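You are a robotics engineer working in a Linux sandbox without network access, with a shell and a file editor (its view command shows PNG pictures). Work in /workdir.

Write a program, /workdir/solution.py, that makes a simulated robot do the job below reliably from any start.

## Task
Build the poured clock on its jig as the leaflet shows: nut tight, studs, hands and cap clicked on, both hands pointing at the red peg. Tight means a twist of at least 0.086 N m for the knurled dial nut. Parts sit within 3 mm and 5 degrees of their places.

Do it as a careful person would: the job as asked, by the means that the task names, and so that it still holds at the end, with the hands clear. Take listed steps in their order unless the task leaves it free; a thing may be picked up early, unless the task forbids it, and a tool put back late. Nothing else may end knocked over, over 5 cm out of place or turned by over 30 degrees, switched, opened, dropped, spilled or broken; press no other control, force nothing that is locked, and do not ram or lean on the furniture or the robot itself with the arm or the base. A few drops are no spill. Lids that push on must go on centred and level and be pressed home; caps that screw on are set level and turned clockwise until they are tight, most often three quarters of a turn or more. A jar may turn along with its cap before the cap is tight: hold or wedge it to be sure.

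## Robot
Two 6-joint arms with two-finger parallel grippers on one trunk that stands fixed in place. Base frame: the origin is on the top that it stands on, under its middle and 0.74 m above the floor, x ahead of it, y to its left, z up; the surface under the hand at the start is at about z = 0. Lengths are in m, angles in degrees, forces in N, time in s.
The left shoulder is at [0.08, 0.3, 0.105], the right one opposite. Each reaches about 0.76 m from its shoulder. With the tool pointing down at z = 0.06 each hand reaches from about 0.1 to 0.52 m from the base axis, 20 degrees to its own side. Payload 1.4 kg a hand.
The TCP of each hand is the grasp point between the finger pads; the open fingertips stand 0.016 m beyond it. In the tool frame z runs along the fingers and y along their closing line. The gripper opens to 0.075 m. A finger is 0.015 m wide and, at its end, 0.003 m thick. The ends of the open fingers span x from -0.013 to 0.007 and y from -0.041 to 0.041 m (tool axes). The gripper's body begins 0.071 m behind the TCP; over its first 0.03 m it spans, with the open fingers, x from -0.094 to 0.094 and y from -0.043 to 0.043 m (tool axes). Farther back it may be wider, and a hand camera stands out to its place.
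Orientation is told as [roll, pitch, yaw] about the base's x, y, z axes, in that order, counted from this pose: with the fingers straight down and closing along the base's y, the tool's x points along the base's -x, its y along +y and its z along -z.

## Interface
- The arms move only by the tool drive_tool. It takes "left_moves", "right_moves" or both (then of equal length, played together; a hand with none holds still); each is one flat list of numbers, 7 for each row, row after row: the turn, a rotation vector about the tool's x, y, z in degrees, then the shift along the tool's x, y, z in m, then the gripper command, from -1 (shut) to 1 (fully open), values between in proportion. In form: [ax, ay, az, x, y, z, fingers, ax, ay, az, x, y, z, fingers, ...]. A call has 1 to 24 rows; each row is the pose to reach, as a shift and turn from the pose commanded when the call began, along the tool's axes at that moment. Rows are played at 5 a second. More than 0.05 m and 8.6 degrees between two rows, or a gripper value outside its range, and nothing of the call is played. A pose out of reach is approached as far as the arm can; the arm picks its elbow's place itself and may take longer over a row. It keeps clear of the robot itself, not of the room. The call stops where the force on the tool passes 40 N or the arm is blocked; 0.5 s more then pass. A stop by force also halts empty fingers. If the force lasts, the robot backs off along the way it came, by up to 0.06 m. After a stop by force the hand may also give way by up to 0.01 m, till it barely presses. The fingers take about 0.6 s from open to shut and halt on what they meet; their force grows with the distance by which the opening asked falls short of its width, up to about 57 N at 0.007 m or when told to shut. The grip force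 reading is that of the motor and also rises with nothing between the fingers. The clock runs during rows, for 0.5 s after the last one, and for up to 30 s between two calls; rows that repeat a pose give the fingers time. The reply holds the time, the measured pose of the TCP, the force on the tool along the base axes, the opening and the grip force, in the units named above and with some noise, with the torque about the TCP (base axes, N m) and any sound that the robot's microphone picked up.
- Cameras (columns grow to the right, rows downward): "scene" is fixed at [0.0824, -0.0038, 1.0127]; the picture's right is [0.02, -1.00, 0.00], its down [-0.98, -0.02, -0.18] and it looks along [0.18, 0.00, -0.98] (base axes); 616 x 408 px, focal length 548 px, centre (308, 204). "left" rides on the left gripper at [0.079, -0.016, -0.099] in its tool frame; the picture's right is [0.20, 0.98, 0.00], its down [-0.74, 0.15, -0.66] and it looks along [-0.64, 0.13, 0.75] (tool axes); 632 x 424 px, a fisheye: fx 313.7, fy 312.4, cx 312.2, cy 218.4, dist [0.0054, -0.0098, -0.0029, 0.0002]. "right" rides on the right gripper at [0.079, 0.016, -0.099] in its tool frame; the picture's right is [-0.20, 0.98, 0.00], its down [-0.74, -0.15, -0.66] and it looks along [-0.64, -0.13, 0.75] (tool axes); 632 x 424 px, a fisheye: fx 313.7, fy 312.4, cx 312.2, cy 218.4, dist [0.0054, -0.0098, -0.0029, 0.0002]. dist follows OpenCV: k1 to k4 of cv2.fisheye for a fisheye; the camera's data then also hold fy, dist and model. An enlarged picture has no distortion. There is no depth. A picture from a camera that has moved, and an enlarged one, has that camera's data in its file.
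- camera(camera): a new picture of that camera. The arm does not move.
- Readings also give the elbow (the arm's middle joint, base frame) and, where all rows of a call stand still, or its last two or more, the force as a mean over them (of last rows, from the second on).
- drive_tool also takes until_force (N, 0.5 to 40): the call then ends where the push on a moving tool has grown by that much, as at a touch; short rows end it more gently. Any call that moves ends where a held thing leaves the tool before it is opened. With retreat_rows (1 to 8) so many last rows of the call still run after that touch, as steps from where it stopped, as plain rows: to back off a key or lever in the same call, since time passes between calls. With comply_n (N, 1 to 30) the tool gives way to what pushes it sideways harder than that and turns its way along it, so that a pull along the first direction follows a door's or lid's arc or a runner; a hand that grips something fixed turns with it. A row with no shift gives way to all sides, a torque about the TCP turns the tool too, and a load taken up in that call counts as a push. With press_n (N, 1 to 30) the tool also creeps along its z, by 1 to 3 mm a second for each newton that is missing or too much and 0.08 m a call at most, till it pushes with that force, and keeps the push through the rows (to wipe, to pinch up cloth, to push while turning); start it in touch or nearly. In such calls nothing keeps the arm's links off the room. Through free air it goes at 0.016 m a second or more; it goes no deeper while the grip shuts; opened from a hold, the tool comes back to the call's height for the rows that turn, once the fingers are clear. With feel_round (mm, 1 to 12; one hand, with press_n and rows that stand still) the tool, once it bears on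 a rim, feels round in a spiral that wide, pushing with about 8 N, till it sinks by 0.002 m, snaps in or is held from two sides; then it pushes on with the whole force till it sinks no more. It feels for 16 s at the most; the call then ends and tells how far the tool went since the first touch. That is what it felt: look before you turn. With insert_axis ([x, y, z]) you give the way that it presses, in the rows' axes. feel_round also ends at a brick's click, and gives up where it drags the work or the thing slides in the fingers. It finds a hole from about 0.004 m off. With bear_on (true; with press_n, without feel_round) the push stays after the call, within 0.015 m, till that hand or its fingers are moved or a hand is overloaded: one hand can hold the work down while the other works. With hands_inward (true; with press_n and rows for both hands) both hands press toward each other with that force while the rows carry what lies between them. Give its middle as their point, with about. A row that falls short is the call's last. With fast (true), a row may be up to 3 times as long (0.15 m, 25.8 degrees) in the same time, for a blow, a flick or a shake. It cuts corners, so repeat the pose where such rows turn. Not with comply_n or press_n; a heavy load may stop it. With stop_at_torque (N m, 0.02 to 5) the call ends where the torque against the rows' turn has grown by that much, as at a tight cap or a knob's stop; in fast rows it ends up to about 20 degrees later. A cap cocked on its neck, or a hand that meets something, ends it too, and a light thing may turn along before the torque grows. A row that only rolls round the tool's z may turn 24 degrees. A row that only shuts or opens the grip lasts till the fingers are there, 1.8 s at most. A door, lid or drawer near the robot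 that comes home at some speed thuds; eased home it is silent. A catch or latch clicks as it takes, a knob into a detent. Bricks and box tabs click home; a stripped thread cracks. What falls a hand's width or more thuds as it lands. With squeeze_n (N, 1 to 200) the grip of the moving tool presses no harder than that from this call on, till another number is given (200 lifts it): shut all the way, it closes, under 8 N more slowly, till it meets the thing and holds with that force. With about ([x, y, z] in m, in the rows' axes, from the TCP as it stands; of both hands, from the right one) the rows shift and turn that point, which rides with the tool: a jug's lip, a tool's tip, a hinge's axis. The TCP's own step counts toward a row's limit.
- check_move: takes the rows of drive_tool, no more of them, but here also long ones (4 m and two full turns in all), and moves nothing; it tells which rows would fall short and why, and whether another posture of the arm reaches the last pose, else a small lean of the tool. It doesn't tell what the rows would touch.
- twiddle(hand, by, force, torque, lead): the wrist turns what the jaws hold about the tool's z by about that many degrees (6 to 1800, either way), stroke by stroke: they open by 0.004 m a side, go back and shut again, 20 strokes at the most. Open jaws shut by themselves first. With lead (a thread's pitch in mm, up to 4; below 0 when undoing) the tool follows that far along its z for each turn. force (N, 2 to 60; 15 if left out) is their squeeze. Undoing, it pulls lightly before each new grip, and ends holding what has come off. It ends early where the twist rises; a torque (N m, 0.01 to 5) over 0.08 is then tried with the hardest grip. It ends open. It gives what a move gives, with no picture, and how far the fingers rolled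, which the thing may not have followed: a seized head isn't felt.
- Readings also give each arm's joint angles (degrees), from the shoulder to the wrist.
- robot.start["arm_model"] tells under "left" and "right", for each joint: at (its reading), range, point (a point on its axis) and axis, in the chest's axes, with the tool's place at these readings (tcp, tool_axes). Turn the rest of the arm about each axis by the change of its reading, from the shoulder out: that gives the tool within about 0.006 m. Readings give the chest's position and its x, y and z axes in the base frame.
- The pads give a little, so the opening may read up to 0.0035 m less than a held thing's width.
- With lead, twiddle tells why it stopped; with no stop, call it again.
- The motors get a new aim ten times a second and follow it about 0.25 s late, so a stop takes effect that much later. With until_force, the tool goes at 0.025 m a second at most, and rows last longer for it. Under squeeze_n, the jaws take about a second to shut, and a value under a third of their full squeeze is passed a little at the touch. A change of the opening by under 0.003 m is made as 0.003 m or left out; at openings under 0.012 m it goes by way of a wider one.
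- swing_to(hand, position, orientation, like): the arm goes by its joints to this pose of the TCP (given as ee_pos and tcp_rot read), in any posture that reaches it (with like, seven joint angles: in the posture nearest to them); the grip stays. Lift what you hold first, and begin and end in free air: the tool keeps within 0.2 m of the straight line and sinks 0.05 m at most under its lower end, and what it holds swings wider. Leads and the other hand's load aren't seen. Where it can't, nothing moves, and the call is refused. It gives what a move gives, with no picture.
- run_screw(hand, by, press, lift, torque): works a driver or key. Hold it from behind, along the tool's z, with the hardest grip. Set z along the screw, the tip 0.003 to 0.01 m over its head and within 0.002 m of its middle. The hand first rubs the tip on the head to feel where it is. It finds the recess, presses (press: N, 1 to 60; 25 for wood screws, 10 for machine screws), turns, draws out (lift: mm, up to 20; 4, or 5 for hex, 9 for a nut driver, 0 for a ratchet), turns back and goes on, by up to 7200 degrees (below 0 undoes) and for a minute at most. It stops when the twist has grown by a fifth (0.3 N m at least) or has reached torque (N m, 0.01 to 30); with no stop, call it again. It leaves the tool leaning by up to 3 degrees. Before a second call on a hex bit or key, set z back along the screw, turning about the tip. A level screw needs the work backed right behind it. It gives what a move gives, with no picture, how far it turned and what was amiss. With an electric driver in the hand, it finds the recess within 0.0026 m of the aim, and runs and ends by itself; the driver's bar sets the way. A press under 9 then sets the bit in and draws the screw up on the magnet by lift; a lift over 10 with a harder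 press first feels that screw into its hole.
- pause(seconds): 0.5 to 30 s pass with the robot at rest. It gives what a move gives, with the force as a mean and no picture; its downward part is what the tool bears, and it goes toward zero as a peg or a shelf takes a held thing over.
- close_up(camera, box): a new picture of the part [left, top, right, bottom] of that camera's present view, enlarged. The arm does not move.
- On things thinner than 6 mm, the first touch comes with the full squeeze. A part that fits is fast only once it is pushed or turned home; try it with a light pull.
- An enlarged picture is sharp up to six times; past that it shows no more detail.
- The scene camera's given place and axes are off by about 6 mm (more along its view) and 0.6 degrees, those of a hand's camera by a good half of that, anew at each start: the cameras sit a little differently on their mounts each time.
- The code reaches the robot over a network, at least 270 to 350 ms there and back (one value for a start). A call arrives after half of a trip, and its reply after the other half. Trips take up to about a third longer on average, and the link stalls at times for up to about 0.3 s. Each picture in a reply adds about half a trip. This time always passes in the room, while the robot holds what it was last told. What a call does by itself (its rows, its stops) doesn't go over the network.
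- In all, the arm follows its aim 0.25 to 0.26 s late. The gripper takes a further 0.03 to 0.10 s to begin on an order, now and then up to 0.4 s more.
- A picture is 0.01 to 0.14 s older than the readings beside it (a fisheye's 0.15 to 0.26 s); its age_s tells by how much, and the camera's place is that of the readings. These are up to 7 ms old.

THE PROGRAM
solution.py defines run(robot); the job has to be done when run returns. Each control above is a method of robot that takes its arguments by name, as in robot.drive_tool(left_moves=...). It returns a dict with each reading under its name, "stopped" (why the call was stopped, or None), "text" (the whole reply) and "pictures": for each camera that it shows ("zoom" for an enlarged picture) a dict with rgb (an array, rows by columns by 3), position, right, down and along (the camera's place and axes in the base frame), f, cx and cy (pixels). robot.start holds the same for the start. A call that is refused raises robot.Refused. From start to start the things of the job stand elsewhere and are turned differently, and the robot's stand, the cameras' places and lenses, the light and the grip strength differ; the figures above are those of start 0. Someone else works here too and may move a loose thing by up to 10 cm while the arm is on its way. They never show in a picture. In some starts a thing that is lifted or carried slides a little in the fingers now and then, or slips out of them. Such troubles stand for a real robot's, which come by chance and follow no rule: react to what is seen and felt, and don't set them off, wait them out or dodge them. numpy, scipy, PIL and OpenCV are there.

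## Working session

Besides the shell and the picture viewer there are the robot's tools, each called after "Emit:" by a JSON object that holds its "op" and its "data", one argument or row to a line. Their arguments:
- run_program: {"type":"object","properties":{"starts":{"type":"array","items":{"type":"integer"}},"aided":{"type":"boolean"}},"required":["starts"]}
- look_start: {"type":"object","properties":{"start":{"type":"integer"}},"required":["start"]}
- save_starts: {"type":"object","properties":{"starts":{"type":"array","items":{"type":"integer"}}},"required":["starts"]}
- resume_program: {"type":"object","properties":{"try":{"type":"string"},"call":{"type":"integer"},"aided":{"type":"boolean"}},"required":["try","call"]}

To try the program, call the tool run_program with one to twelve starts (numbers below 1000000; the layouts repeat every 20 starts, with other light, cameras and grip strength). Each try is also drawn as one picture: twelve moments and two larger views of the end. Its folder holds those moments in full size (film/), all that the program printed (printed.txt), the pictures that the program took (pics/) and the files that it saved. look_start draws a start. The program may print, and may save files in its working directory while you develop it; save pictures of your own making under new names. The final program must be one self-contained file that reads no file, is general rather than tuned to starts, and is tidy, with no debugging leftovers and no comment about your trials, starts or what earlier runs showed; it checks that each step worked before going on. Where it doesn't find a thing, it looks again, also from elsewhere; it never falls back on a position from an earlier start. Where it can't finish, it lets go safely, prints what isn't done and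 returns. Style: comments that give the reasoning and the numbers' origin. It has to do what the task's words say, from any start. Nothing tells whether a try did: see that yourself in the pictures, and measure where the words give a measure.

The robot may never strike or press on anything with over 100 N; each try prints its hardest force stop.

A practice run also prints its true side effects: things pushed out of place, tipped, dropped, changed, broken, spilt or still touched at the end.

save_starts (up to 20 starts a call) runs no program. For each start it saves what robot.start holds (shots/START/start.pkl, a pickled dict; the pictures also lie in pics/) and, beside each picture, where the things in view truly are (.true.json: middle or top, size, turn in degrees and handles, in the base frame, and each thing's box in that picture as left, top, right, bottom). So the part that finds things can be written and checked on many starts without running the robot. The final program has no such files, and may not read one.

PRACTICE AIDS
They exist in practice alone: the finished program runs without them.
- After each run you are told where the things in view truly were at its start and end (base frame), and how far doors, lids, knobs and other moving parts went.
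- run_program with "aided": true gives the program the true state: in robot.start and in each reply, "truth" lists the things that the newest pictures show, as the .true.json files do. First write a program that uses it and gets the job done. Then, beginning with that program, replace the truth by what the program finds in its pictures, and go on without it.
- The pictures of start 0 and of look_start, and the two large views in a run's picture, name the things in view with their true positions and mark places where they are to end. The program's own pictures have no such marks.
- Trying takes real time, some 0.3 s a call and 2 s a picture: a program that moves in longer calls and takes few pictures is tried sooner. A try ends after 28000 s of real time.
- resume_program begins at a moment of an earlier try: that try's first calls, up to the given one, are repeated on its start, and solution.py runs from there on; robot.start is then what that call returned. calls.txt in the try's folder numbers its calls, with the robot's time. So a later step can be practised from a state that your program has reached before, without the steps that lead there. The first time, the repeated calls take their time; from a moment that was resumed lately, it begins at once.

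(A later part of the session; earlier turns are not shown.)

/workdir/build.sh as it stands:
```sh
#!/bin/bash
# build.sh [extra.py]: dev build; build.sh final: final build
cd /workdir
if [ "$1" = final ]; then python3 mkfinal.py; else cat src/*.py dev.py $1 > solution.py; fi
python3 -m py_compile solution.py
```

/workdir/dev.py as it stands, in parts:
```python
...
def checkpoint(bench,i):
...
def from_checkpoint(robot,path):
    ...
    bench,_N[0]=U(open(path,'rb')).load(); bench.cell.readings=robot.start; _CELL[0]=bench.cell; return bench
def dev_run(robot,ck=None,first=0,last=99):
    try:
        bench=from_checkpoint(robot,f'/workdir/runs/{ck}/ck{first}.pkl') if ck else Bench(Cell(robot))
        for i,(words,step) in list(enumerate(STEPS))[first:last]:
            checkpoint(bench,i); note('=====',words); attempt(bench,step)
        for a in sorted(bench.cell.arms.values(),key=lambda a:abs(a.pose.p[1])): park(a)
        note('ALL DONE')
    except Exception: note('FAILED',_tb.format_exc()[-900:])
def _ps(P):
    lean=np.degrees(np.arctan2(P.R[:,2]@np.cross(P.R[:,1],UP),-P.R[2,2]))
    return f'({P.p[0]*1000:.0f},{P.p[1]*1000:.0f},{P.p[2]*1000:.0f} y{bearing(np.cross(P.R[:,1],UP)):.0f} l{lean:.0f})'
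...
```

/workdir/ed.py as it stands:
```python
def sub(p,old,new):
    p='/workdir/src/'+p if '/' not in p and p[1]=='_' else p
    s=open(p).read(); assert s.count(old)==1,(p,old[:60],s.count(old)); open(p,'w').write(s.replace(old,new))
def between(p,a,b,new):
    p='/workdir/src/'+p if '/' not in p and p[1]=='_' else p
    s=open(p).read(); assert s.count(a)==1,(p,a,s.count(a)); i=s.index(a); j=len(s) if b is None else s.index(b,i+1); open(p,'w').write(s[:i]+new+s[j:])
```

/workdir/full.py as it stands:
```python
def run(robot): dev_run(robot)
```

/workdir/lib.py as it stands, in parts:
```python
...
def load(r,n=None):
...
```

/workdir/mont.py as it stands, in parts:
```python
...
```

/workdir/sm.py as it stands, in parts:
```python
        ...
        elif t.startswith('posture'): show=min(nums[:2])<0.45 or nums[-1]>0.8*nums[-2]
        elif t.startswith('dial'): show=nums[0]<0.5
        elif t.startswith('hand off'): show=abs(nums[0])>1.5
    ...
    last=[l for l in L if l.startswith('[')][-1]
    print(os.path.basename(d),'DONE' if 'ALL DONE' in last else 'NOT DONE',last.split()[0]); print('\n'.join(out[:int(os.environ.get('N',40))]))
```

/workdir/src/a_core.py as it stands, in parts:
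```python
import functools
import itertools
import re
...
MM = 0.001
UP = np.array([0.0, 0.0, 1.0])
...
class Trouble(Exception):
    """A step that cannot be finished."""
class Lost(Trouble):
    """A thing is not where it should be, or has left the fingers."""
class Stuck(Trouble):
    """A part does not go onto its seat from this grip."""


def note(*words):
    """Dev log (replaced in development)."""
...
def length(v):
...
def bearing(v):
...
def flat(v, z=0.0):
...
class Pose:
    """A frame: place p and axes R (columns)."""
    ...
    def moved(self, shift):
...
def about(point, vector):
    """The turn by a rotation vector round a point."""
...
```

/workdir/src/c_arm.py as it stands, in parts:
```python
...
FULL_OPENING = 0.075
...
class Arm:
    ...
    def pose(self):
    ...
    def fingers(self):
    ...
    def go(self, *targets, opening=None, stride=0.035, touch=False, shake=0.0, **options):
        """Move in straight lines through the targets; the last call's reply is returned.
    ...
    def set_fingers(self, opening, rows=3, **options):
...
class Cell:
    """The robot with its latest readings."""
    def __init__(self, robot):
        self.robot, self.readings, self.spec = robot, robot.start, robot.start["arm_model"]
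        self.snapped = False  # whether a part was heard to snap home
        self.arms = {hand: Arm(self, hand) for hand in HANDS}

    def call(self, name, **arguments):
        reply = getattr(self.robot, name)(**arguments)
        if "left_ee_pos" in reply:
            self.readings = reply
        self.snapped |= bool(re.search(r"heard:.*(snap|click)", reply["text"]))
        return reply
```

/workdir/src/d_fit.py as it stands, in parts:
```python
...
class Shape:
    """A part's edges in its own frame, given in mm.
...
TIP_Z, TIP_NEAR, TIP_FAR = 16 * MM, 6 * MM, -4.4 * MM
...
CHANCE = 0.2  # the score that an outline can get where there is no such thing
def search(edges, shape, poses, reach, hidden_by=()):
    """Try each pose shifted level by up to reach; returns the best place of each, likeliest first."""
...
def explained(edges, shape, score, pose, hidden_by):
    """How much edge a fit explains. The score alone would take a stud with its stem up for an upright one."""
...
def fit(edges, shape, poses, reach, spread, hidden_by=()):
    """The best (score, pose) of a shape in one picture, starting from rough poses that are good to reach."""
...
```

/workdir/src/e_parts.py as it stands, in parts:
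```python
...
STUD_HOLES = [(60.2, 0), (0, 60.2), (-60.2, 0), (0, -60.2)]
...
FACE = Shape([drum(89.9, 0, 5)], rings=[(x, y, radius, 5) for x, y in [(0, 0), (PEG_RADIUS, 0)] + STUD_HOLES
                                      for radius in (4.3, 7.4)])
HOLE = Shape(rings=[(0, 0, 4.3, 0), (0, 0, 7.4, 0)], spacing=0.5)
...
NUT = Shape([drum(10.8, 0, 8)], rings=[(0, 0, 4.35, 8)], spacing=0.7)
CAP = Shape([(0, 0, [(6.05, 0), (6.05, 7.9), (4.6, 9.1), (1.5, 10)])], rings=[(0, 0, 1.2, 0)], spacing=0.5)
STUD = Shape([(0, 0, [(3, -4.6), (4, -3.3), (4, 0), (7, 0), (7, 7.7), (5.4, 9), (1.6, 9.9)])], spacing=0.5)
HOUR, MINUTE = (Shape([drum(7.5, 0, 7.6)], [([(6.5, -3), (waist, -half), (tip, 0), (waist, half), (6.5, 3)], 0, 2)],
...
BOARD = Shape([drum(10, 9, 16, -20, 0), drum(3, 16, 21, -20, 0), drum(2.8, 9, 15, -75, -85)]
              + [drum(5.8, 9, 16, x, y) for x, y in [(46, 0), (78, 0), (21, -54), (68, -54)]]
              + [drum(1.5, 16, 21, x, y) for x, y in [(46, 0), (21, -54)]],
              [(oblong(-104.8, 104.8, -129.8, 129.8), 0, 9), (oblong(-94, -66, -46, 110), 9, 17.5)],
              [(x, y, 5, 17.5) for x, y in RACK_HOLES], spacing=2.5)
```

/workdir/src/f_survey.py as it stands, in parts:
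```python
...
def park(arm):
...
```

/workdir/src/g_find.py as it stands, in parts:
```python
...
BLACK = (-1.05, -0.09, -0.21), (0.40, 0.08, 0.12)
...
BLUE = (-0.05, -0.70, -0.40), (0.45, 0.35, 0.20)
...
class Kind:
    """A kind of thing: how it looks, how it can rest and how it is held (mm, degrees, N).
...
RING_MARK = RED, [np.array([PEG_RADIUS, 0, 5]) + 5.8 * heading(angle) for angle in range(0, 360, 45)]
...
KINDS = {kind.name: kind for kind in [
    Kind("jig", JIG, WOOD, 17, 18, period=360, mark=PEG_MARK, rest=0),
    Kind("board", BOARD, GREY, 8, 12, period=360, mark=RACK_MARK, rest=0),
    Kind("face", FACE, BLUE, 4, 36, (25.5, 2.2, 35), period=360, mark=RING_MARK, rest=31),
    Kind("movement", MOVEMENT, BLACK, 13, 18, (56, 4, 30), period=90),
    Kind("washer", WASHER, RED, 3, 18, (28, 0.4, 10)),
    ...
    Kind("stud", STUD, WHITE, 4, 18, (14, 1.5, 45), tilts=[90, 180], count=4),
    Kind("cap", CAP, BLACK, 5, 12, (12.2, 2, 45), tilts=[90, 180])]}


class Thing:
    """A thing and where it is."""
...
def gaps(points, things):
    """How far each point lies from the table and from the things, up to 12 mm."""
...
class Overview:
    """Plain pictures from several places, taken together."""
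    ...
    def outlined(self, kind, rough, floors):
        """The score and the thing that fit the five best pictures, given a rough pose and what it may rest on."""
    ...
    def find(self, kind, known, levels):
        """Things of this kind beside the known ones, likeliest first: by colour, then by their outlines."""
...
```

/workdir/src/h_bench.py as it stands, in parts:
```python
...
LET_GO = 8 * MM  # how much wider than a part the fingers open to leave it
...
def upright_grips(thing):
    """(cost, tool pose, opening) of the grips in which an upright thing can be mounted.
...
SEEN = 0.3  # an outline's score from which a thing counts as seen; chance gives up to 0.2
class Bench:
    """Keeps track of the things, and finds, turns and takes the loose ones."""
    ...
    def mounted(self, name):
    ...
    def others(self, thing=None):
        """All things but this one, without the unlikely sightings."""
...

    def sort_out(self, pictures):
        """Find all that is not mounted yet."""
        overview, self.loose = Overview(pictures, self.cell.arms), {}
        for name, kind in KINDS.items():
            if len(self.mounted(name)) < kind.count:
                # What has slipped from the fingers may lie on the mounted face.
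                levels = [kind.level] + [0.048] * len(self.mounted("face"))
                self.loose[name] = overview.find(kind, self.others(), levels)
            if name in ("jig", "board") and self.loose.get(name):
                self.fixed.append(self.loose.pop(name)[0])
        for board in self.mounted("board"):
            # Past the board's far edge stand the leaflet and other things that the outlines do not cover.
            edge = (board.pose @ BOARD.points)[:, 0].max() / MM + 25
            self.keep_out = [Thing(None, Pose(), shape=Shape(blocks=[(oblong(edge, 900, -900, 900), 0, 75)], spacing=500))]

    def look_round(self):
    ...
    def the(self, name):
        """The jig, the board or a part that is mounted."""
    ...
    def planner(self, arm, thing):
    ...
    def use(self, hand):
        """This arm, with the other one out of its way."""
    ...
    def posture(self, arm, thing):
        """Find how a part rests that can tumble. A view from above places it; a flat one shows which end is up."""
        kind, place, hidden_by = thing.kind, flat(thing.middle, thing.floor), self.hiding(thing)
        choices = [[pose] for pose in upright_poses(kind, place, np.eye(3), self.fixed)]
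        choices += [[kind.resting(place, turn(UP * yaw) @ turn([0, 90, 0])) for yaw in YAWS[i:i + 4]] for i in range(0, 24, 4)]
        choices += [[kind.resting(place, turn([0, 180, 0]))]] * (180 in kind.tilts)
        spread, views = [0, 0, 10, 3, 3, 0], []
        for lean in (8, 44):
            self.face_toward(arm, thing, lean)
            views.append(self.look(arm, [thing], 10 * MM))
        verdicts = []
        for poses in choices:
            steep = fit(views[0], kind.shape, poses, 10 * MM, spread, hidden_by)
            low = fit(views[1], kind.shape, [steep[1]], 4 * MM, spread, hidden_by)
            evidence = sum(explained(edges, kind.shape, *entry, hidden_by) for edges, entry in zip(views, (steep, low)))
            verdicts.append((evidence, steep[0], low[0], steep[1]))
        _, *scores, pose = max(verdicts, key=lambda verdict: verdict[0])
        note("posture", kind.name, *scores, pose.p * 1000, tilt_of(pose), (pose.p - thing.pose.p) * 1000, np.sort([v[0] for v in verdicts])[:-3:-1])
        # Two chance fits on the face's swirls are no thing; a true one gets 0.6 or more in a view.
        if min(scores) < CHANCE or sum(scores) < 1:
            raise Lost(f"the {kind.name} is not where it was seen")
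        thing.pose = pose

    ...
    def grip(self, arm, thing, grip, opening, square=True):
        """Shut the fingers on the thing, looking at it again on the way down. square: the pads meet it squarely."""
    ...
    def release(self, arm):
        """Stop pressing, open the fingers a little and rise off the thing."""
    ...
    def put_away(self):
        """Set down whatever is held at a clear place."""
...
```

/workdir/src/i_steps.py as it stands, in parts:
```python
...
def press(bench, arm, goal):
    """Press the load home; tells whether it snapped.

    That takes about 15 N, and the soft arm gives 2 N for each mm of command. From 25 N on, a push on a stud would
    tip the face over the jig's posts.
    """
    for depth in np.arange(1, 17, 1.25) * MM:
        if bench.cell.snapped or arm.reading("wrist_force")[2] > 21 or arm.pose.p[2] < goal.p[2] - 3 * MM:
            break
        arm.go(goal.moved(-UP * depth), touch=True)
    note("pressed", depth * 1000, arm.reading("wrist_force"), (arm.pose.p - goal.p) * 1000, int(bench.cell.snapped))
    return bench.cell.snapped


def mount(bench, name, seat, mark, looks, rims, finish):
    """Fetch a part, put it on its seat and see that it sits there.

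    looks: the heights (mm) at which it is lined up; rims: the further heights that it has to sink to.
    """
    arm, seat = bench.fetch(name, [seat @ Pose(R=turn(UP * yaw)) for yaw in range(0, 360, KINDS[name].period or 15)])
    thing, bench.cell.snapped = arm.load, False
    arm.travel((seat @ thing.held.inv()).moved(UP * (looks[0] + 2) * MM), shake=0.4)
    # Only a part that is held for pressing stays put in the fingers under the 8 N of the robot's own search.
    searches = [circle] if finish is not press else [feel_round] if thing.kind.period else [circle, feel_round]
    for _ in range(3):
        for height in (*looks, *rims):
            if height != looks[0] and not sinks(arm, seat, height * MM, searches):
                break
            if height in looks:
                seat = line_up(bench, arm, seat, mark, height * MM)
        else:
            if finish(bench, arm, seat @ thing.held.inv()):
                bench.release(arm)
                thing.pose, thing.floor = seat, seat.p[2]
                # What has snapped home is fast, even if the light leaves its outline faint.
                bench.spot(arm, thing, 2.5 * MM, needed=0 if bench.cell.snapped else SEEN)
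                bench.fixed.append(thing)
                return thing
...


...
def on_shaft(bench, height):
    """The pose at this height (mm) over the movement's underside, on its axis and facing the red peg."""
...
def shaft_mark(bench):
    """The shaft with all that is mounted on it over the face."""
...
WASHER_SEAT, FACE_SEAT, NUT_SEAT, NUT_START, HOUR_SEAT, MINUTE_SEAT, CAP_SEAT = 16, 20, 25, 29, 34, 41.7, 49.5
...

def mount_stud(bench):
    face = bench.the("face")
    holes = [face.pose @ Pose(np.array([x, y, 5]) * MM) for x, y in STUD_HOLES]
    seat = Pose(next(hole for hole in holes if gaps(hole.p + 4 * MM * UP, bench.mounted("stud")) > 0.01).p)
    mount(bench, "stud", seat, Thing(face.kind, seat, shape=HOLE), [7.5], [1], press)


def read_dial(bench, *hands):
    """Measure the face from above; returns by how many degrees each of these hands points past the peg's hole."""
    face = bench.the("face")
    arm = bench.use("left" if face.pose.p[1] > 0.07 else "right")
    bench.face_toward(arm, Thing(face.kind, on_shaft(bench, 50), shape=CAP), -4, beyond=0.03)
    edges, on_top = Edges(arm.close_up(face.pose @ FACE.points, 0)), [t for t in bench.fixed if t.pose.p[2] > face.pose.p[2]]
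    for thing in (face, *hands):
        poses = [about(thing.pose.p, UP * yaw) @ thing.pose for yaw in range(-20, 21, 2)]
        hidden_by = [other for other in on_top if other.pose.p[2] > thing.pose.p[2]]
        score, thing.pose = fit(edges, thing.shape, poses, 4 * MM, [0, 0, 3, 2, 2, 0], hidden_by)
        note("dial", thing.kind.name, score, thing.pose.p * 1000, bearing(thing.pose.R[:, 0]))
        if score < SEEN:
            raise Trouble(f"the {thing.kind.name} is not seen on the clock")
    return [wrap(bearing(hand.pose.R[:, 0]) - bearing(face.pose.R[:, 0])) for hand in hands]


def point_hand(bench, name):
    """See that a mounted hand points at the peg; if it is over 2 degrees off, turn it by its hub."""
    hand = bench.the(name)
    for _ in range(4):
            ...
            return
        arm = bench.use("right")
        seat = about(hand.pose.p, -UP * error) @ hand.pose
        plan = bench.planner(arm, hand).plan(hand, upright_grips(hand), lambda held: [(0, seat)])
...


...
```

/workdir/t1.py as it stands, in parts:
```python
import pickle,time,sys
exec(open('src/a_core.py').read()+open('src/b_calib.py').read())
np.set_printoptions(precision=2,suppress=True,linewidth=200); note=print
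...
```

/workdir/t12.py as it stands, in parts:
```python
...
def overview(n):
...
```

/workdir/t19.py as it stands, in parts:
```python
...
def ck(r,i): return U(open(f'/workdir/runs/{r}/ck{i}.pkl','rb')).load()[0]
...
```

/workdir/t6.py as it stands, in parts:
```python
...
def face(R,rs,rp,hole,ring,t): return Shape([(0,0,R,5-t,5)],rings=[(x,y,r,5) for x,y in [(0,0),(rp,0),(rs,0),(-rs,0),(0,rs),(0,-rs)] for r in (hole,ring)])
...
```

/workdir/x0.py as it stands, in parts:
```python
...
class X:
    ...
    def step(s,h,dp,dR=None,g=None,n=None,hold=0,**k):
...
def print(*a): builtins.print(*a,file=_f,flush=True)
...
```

```bash
cd /workdir
cat > p1.py <<'E'
from ed import *
sub('e_parts.py','''CAP = Shape([(0, 0, [(6.05, 0), (6.05, 7.9), (4.6, 9.1), (1.5, 10)])], rings=[(0, 0, 1.2, 0)], spacing=0.5)
''','''CAP = Shape([(0, 0, [(6.1, 0), (6.1, 7.8), (5, 9.1), (3, 10)])], spacing=0.5)
# The crease under the cap's dome and its bore tell which end is up, but are too dark to be seen between the fingers.
CAP_ENDS = Shape([(0, 0, [(6.05, 0), (6.05, 7.9), (4.6, 9.1), (1.5, 10)])], rings=[(0, 0, 1.2, 0)], spacing=0.5)
''')
sub('h_bench.py','''        spread, views = [0, 0, 10, 3, 3, 0], []
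''','''        shape, spread, views = CAP_ENDS if kind.shape is CAP else kind.shape, [0, 0, 10, 3, 3, 0], []
''')
sub('h_bench.py','''            steep = fit(views[0], kind.shape, poses, 10 * MM, spread, hidden_by)
            low = fit(views[1], kind.shape, [steep[1]], 4 * MM, spread, hidden_by)
            evidence = sum(explained(edges, kind.shape, *entry, hidden_by) for edges, entry in zip(views, (steep, low)))
''','''            steep = fit(views[0], shape, poses, 10 * MM, spread, hidden_by)
            low = fit(views[1], shape, [steep[1]], 4 * MM, spread, hidden_by)
            evidence = sum(explained(edges, shape, *entry, hidden_by) for edges, entry in zip(views, (steep, low)))
''')
# sounds and refusals
sub('c_arm.py','''        self.snapped = False  # whether a part was heard to snap home
''','''        self.unsnapped = 0  # how many parts have yet to be heard snapping home
''')
sub('c_arm.py','''        reply = getattr(self.robot, name)(**arguments)
        if "left_ee_pos" in reply:
            self.readings = reply
        self.snapped |= bool(re.search(r"heard:.*(snap|click)", reply["text"]))
        return reply''','''        try:
            reply = getattr(self.robot, name)(**arguments)
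        except self.robot.Refused as refusal:
            for arm in self.arms.values():
                arm.aim = None
            raise Stuck(f"the robot refuses a call ({refusal})") from refusal
        if "left_ee_pos" in reply:
            self.readings = reply
        # A push fit snaps as it goes home, and pops if it comes off again.
        for sound in re.findall("snap|click|pop", " ".join(re.findall("heard:.*", reply["text"]))):
            self.unsnapped = self.unsnapped + 1 if sound == "pop" else max(self.unsnapped - 1, 0)
        return reply''')
sub('a_core.py','''    """A part does not go onto its seat from this grip."""''','''    """A move does not work out, though it may from another grip."""''')
sub('i_steps.py','''        if bench.cell.snapped or arm''','''        if not bench.cell.unsnapped or arm''')
sub('i_steps.py','''int(bench.cell.snapped))
    return bench.cell.snapped''','''int(not bench.cell.unsnapped))
    return not bench.cell.unsnapped''')
sub('i_steps.py','''    thing, bench.cell.snapped = arm.load, False
''','''    thing, bench.cell.unsnapped = arm.load, 1
''')
sub('i_steps.py','''needed=0 if bench.cell.snapped else SEEN)''','''needed=0 if finish is press else SEEN)''')
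sub('i_steps.py','''    mount(bench, "stud", seat, Thing(face.kind, seat, shape=HOLE), [7.5], [1], press)
''','''    make_sure(bench, mount(bench, "stud", seat, Thing(face.kind, seat, shape=HOLE), [7.5], [1], press))
''')
between('i_steps.py','def point_hand(bench, name):',None,'''def make_sure(bench, thing):
    """See that a pressed part has stayed home, and that a hand points at the peg; if not, mount it afresh.

    The peg has a degree of play in the face, so a hand may be 3 degrees off the face's hole.
    """
    for _ in range(5):
        error = read_dial(bench, thing)[0] if thing.kind.period else 0
        note("hand off by", float(error), bench.cell.unsnapped)
        if abs(error) < 3 and not bench.cell.unsnapped:
            return
        arm, seat = bench.use("right"), about(thing.pose.p, -UP * error) @ thing.pose
        try:
            plan = bench.planner(arm, thing).plan(thing, upright_grips(thing), lambda held: [(0, seat)])
            if plan:
                bench.grip(arm, thing, *plan[:2])
                # A hand that is home cannot be turned; 2.5 mm higher it is free, and still on the shaft.
                goal = about(thing.pose.p, -UP * error) @ arm.pose
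                arm.go(arm.pose.moved(UP * 2.5 * MM), goal.moved(UP * 2.5 * MM), touch=True, shake=0.3)
                press(bench, arm, goal)
                bench.release(arm)
        except Lost as trouble:
            note("LOST", trouble)
        thing.pose = seat
    raise Trouble(f"the {thing.kind.name} does not stay on its seat as it should")


def mount_hand(bench, name, height, looks):
    make_sure(bench, mount(bench, name, on_shaft(bench, height), shaft_mark(bench), looks, [1], press))


def mount_cap(bench):
    make_sure(bench, mount(bench, "cap", on_shaft(bench, CAP_SEAT), shaft_mark(bench), [7.5], [1], press))


def check_hands(bench):
    errors = read_dial(bench, bench.the("hour hand"), bench.the("minute hand"))
    if max(map(abs, errors)) > 4:
        raise Trouble("a hand has turned away from the peg")


STEPS = [("movement in the nest", mount_movement), ("washer on the shaft", mount_washer),
         ("face on the shaft and the peg", mount_face), ("nut on the shaft", start_nut), ("nut tight", tighten_nut),
         *[(f"stud {number} clicked in", mount_stud) for number in (1, 2, 3, 4)],
         ("hour hand clicked on", lambda bench: mount_hand(bench, "hour hand", HOUR_SEAT, [23.5, 10.5])),
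         ("minute hand clicked on", lambda bench: mount_hand(bench, "minute hand", MINUTE_SEAT, [15.5, 9.5])),
         ("cap clicked on", mount_cap), ("last look at the hands", check_hands)]


def attempt(bench, step):
    """Do a step; where it goes wrong, put down what is held, look round if a thing is lost, and begin again."""
    trouble = None
    for _ in range(6):
        try:
            bench.put_away()
            if isinstance(trouble, Lost):
                bench.look_round()
            return step(bench)
        except (Lost, Stuck) as error:
            note("LOST", error)
            trouble = error
    raise trouble


def stand_clear(cell):
    """Park both arms. A load that found no better place is lowered till it touches, and left there."""
    for arm in sorted(cell.arms.values(), key=lambda arm: abs(arm.pose.p[1])):
        with contextlib.suppress(Trouble):
            if arm.load is not None:
                arm.go(Pose(flat(arm.pose.p, TIP_Z), arm.pose.R), stride=5 * MM, touch=True, until_force=12)
                arm.load = None
                arm.set_fingers(min(arm.width + LET_GO, FULL_OPENING), 4)
        with contextlib.suppress(Trouble):
            park(arm)


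def run(robot):
    cell, bench, steps = Cell(robot), None, list(STEPS)
    try:
        bench = Bench(cell)
        while steps:
            note("=====", steps[0][0])
            attempt(bench, steps[0][1])
            steps.pop(0)
        print("The clock is built.")
    except Trouble as trouble:
        print(f"Stopped, as {trouble}. Not done: {'; '.join(words for words, _ in steps)}.")
        with contextlib.suppress(Trouble):
            if bench:
                bench.put_away()
    finally:
        stand_clear(cell)
''')
sub('a_core.py','import functools\n','import contextlib\nimport functools\n')
E
python3 p1.py; grep -n "least_squares" src/*.py | head -3
```

```text
src/a_core.py:8:from scipy.optimize import least_squares
```

```bash
cd /workdir && cat > p2.py <<'E'
from ed import *
sub('a_core.py','from scipy.optimize import least_squares\n','')
sub('g_find.py','''    Kind("cap", CAP, BLACK, 5, 12, (12.2, 2, 45), tilts=[90, 180])]}
''','''    Kind("cap", CAP, BLACK, 5, 12, (12.2, 2, 45), tilts=[90, 180])]}
DIAL = Kind("face", FACE, BLUE, 4, 43, period=360, mark=RING_MARK, rest=38)  # the face as it lies on the jig
''')
between('h_bench.py','    def sort_out(self, pictures):','        for board in self.mounted("board"):','''    def follow(self, overview, kind):
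        """Find the jig or the board. If it has been moved since it was last seen, what is mounted has gone along."""
        riders = [thing for thing in self.fixed if (thing.shape is BOARD) == (kind.shape is BOARD)]
        seen = overview.find(kind, [], [kind.level])[:1]
        if not riders:
            self.fixed += seen
            return
        before = self.mounted(kind.name)[0].pose
        fits = [overview.outlined(kind, pose, []) for pose in [before] + [thing.pose for thing in seen]]
        score, now = fits[-1] if fits[-1][0] > fits[0][0] + 0.05 else fits[0]
        note("follow", kind.name, *[f[0] for f in fits], (now.pose.p - before.p) * 1000)
        if score > CHANCE and length(flat(now.pose.p - before.p)) > 3 * MM:
            motion = about(before.p, UP * (bearing(now.pose.R[:, 0]) - bearing(before.R[:, 0]))).moved(flat(now.pose.p - before.p))
            for thing in riders:
                thing.pose = motion @ thing.pose

    def sort_out(self, pictures):
        """Find all that is not mounted yet. Once the face is on, it hides the jig and is looked for in its stead."""
        overview, self.loose = Overview(pictures, self.cell.arms), {}
        for kind in (DIAL if self.mounted("face") else KINDS["jig"], KINDS["board"]):
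            self.follow(overview, kind)
        for name, kind in KINDS.items():
            if kind.width and len(self.mounted(name)) < kind.count:
                # What has slipped from the fingers may lie on the mounted face.
                levels = [kind.level] + [0.048] * len(self.mounted("face"))
                self.loose[name] = overview.find(kind, self.others(), levels)
''')
E
python3 p2.py; cat t19.py | head -30; grep -n "LOST\|CHECKPOINT" runs/033_start7/dbg.txt runs/033_start4/dbg.txt | cut -c1-100 | head -40
```

```text
from lib import *
import lib,sys,re,io
np.set_printoptions(precision=2,suppress=True)
class U(pickle.Unpickler):
    def find_class(s,m,n): return getattr(lib,n) if hasattr(lib,n) and 'numpy' not in m else super().find_class(m,n)
    def persistent_load(s,p): return getattr(lib,p[1]) if p[0]=='g' else KINDS[p[1]] if p[0]=='k' else None
def ck(r,i): return U(open(f'/workdir/runs/{r}/ck{i}.pkl','rb')).load()[0]
if __name__=='__main__':
  for r in sys.argv[1:]:
    b=ck(r,0)
    for h in HANDS:
        arm=b.cell.arms[h]; rows=[]
        for f in sorted(glob.glob(f'runs/{r}/pk/*.pkl')):
            d=pickle.load(open(f,'rb')); n=int(f[-8:-4])
            if d['hand']!=h: continue
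            p=Picture(d['data']); tool=Pose(*d['tool'])
            if n<=72: read=ArmModel.correction(arm.model,d['q'],ERROR_MEAN).inv()@tool if n<=68 else None
            else: read=arm.model.correction(d['q']).inv()@tool@arm.fix.inv()
            if read is None: continue
            rows.append((read,p.given,arm.model.chain(d['q'])[2]))
        for name,k in (('read',0),('chain',2)):
            A=np.vstack([np.c_[x[k].R,np.eye(3)] for x in rows]); y=np.concatenate([x[1].p-x[k].p for x in rows])
            s=np.linalg.lstsq(A,y,rcond=None)[0]; res=(A@s-y).reshape(-1,3)
            rv=np.array([turn_of(x[k].R.T@x[1].R) for x in rows])
            print(r,h,name,len(rows),'mount',s[:3]*1e3,'d',s[3:]*1e3,'res',res.std(0)*1e3,'rot sd',rv.std(0))
runs/033_start7/dbg.txt:26:[72] CHECKPOINT 0 72
runs/033_start7/dbg.txt:41:[95] CHECKPOINT 1 95
runs/033_start7/dbg.txt:58:[127] CHECKPOINT 2 127
runs/033_start7/dbg.txt:79:[160] CHECKPOINT 3 160
runs/033_start7/dbg.txt:96:[195] CHECKPOINT 4 195
runs/033_start7/dbg.txt:113:[280] CHECKPOINT 5 280
runs/033_start7/dbg.txt:129:[317] CHECKPOINT 6 317
runs/033_start7/dbg.txt:138:[334] LOST the stud is not in the fingers
runs/033_start7/dbg.txt:169:[433] CHECKPOINT 7 433
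runs/033_start7/dbg.txt:208:[566] CHECKPOINT 8 566
runs/033_start7/dbg.txt:239:[707] CHECKPOINT 9 707
runs/033_start7/dbg.txt:257:[739] CHECKPOINT 10 739
runs/033_start7/dbg.txt:275:[772] CHECKPOINT 11 772
runs/033_start4/dbg.txt:28:[72] CHECKPOINT 0 72
runs/033_start4/dbg.txt:42:[96] CHECKPOINT 1 96
runs/033_start4/dbg.txt:61:[127] CHECKPOINT 2 127
runs/033_start4/dbg.txt:81:[160] CHECKPOINT 3 160
runs/033_start4/dbg.txt:102:[196] CHECKPOINT 4 196
runs/033_start4/dbg.txt:119:[282] CHECKPOINT 5 282
runs/033_start4/dbg.txt:133:[316] CHECKPOINT 6 316
runs/033_start4/dbg.txt:147:[354] CHECKPOINT 7 354
runs/033_start4/dbg.txt:156:[388] LOST the stud is not in the fingers
runs/033_start4/dbg.txt:195:[530] CHECKPOINT 8 530
runs/033_start4/dbg.txt:200:[547] LOST the stud is not where it was seen
runs/033_start4/dbg.txt:216:[633] LOST the stud is not where it was seen
```

```bash
cd /workdir && ./build.sh full.py && sed -n 1,14p lib.py | cut -c1-200 && cat > t35.py <<'E'
from t19 import *
import copy
r='033_start7'; b=ck(r,6)
ns=[int(f[-8:-4]) for f in sorted(glob.glob(f'runs/{r}/pk/*.pkl'))]
ns=[n for n in ns if 334<n<395]
ps=[load(r,n) for n in ns]; ps=[p for p in ps if p.dist is not None]; print(len(ps))
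lib.note=lambda *w: print(*w) if w[0]=='follow' else None
ov=Overview(ps,b.cell.arms)
for sh,yaw in (([0,0,0],0),([.004,.003,0],2),([.02,0,0],10),([-.05,.07,0],-25)):
    bb=ck(r,6); f0=bb.mounted('face')[0].pose; b0=bb.mounted('board')[0].pose
    for t in bb.fixed: t.pose=about(f0.p if t.kind.name!='board' else b0.p,UP*yaw).moved(sh)@t.pose
    for k in (DIAL,KINDS['board']): bb.follow(ov,k)
    f=bb.mounted('face')[0].pose; g=bb.mounted('board')[0].pose
    print(sh,(f.p-f0.p)*1e3,bearing(f.R[:,0])-bearing(f0.R[:,0]),(g.p-b0.p)*1e3,bearing(g.R[:,0])-bearing(b0.R[:,0]))
E
python3 t35.py 2>&1 | tail -20
```

```text
import glob,pickle,sys,os
exec(''.join(open(f).read() for f in sorted(glob.glob('/workdir/src/*.py'))))
np.set_printoptions(precision=2,suppress=True,linewidth=200)
def note(*w): print(*[f'{x:.2f}' if isinstance(x,float) else x for x in w])
from mont import mont
def rundir(r=None):
    return sorted(glob.glob('/workdir/runs/*' if r is None else f'/workdir/runs/{r}' if '_' in str(r) else f'/workdir/runs/{int(r):03d}_*'))[-1]
def load(r,n=None):
    if n is None: return [load(r,int(os.path.basename(f)[:4])) for f in sorted(glob.glob(rundir(r)+'/pk/*.pkl'))]
    d=pickle.load(open(f'{rundir(r)}/pk/{n:04d}.pkl','rb')); p=Picture(d['data']); p.pose=Pose(*d['pose']); p.tool=Pose(*d['tool'])
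    p.hand=d['hand']; p.q=d['q']; p.width=p.opening=d['width']; p.n=n; p.truth=d['truth']; return p
def bgr(p,gamma=1,label=True):
    im=(255*(p.rgb[:,:,::-1]/255.)**gamma).astype(np.uint8).copy()
    if label and hasattr(p,'n'): cv2.putText(im,str(p.n),(5,22),0,0.8,(0,255,255),2)
23
follow face 0.755893643466399 0.7558594247054211 [-2.74  0.12  0.  ]
follow board 0.7010572864444895 0.7011653516548211 [ 0.32 -0.18  0.  ]
[0, 0, 0] [0. 0. 0.] 0.0 [0. 0. 0.] 0.0
follow face 0.48562086508239594 0.7558594247054211 [-6.74 -2.87  0.  ]
follow board 0.7012845784307238 0.7011653516548211 [-3.67 -3.18  0.  ]
[0.004, 0.003, 0] [-2.74  0.13  0.  ] 1.3812230200059403 [ 0.33 -0.18  0.  ] 0.008621984227791979
follow face 0.10943861309697049 0.7558594247054211 [-22.74   0.13   0.  ]
follow board 0.09773726909425934 0.7011653516548211 [-19.68  -0.18   0.  ]
[0.02, 0, 0] [-2.74  0.13  0.  ] 1.3812230200059474 [ 0.32 -0.18  0.  ] 0.013726119367009626
follow face 0.04811990328472718 0.7558594247054211 [ 47.26 -69.87   0.  ]
follow board -0.019913066371660692 0.7011653516548211 [ 50.32 -70.18   0.  ]
[-0.05, 0.07, 0] [-2.74  0.13  0.  ] 1.3812230200059545 [ 0.32 -0.18  0.  ] 0.013726119367009237
```

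```bash
cd /workdir && cat > p3.py <<'E'
from ed import *
sub('i_steps.py','''    arm = bench.use("left" if face.pose.p[1] > 0.07 else "right")
''','''    arm = bench.use("right")
''')
sub('i_steps.py','''            raise Trouble(f"the {thing.kind.name} is not seen on the clock")
''','''            raise Lost(f"the {thing.kind.name} is not seen on the clock")
    shaft = bench.the("movement")
    shaft.pose = Pose(flat(face.pose.p, shaft.pose.p[2]), shaft.pose.R)
''')
sub('i_steps.py','''         *[(f"stud {number}''','''         ("look at the face, which tightening may have shifted", read_dial),
         *[(f"stud {number}''')
# making sure is a step of its own, so that trouble in it does not fetch the part a second time
between('i_steps.py','def mount_stud(bench):','def read_dial(','''def mount_stud(bench):
    face = bench.the("face")
    holes = [face.pose @ Pose(np.array([x, y, 5]) * MM) for x, y in STUD_HOLES]
    seat = Pose(next(hole for hole in holes if gaps(hole.p + 4 * MM * UP, bench.mounted("stud")) > 0.01).p)
    mount(bench, "stud", seat, Thing(face.kind, seat, shape=HOLE), [7.5], [1], press)


def mount_hour_hand(bench):
    mount(bench, "hour hand", on_shaft(bench, HOUR_SEAT), shaft_mark(bench), [23.5, 10.5], [1], press)


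def mount_minute_hand(bench):
    mount(bench, "minute hand", on_shaft(bench, MINUTE_SEAT), shaft_mark(bench), [15.5, 9.5], [1], press)


def mount_cap(bench):
    mount(bench, "cap", on_shaft(bench, CAP_SEAT), shaft_mark(bench), [7.5], [1], press)


''')
between('i_steps.py','def make_sure(bench, thing):','def attempt(','''def check_seat(bench):
    """See that the part pressed last has stayed home, and that a hand points at the peg; else seat it afresh.

    The peg has a degree of play in the face, so a hand may be up to 3 degrees off the face's hole.
    """
    thing = bench.fixed[-1]
    error = read_dial(bench, thing)[0] if thing.kind.period else 0
    note("hand off by", float(error), bench.cell.unsnapped)
    if abs(error) < 3 and not bench.cell.unsnapped:
        return
    arm, seat = bench.use("right"), about(thing.pose.p, -UP * error) @ thing.pose
    plan = bench.planner(arm, thing).plan(thing, upright_grips(thing), lambda held: [(0, seat)])
    if plan:
        bench.grip(arm, thing, *plan[:2])
        goal, arm.load = about(thing.pose.p, -UP * error) @ arm.pose, None
        # A hand that is home cannot be turned; 2.5 mm higher it is free, and still on the shaft.
        arm.go(arm.pose.moved(UP * 2.5 * MM), goal.moved(UP * 2.5 * MM), touch=True, shake=0.3)
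        press(bench, arm, goal)
        arm.load = thing
        bench.release(arm)
        thing.pose = seat
    raise Stuck(f"the {thing.kind.name} does not stay on its seat as it should")


def check_hands(bench):
    errors = read_dial(bench, bench.the("hour hand"), bench.the("minute hand"))
    if max(map(abs, errors)) > 4:
        raise Trouble("a hand has turned away from the peg")


# What each step achieves, and its stages; a stage that goes wrong is begun again by itself.
STEPS = [("movement in the nest", mount_movement),
         ("washer on the shaft", mount_washer),
         ("face on the shaft and the peg", mount_face),
         ("nut tight", start_nut, tighten_nut, read_dial),
         *[(f"stud {number} clicked in", mount_stud, check_seat) for number in (1, 2, 3, 4)],
         ("hour hand clicked on, pointing at the peg", mount_hour_hand, check_seat),
         ("minute hand clicked on, pointing at the peg", mount_minute_hand, check_seat),
         ("cap clicked on, with both hands still at the peg", mount_cap, check_seat, check_hands)]


''')
sub('i_steps.py','''            note("=====", steps[0][0])
            attempt(bench, steps[0][1])
''','''            for stage in steps[0][1:]:
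                attempt(bench, stage)
''')
sub('i_steps.py','''(words for words, _ in steps)''','''(step[0] for step in steps)''')
between('i_steps.py','def attempt(bench, step):','    trouble = None','''def attempt(bench, stage):
    """Do a stage; where it goes wrong, put down what is held, look round if a thing is lost, and begin again."""
''')
sub('i_steps.py','return step(bench)','return stage(bench)')
between('dev.py','def dev_run(','def _ps(','''STAGES=[s for step in STEPS for s in step[1:]]; _I=[0]
_att0=attempt
def attempt(bench,stage):
    if not stage.__name__.startswith(('check','read')): checkpoint(bench,_I[0]); note('=====',stage.__name__.replace('mount_',''),_I[0])
    _I[0]+=1
    try: _att0(bench,stage)
    except Exception: note('FAILED',_tb.format_exc()[-700:]); raise
def dev_run(robot,ck=None,first=0,last=99):
    bench=from_checkpoint(robot,f'/workdir/runs/{ck}/ck{first}.pkl'); _I[0]=first
    for s in STAGES[first:last]: attempt(bench,s)
    stand_clear(bench.cell); note('ALL DONE')
_run0=run
def run(robot):
    _run0(robot); note('ALL DONE' if _I[0]==len(STAGES) else 'END')
''')
E
python3 p3.py; echo > full.py; ./build.sh full.py; grep -n "look at the face" src/i_steps.py; python3 - <<'E'
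import re
s=open('/workdir/sm.py').read()
s=s.replace("'DONE' if 'ALL DONE' in last else","'DONE' if 'ALL DONE' in last and not any('FAILED' in l for l in L) else")
s=s.replace("elif t.startswith('dial')","elif t.startswith('follow'): show=max(map(abs,nums[-3:]))>3\n        elif t.startswith('dial')")
open('/workdir/sm.py','w').write(s)
E
```

```text
(no output)
```

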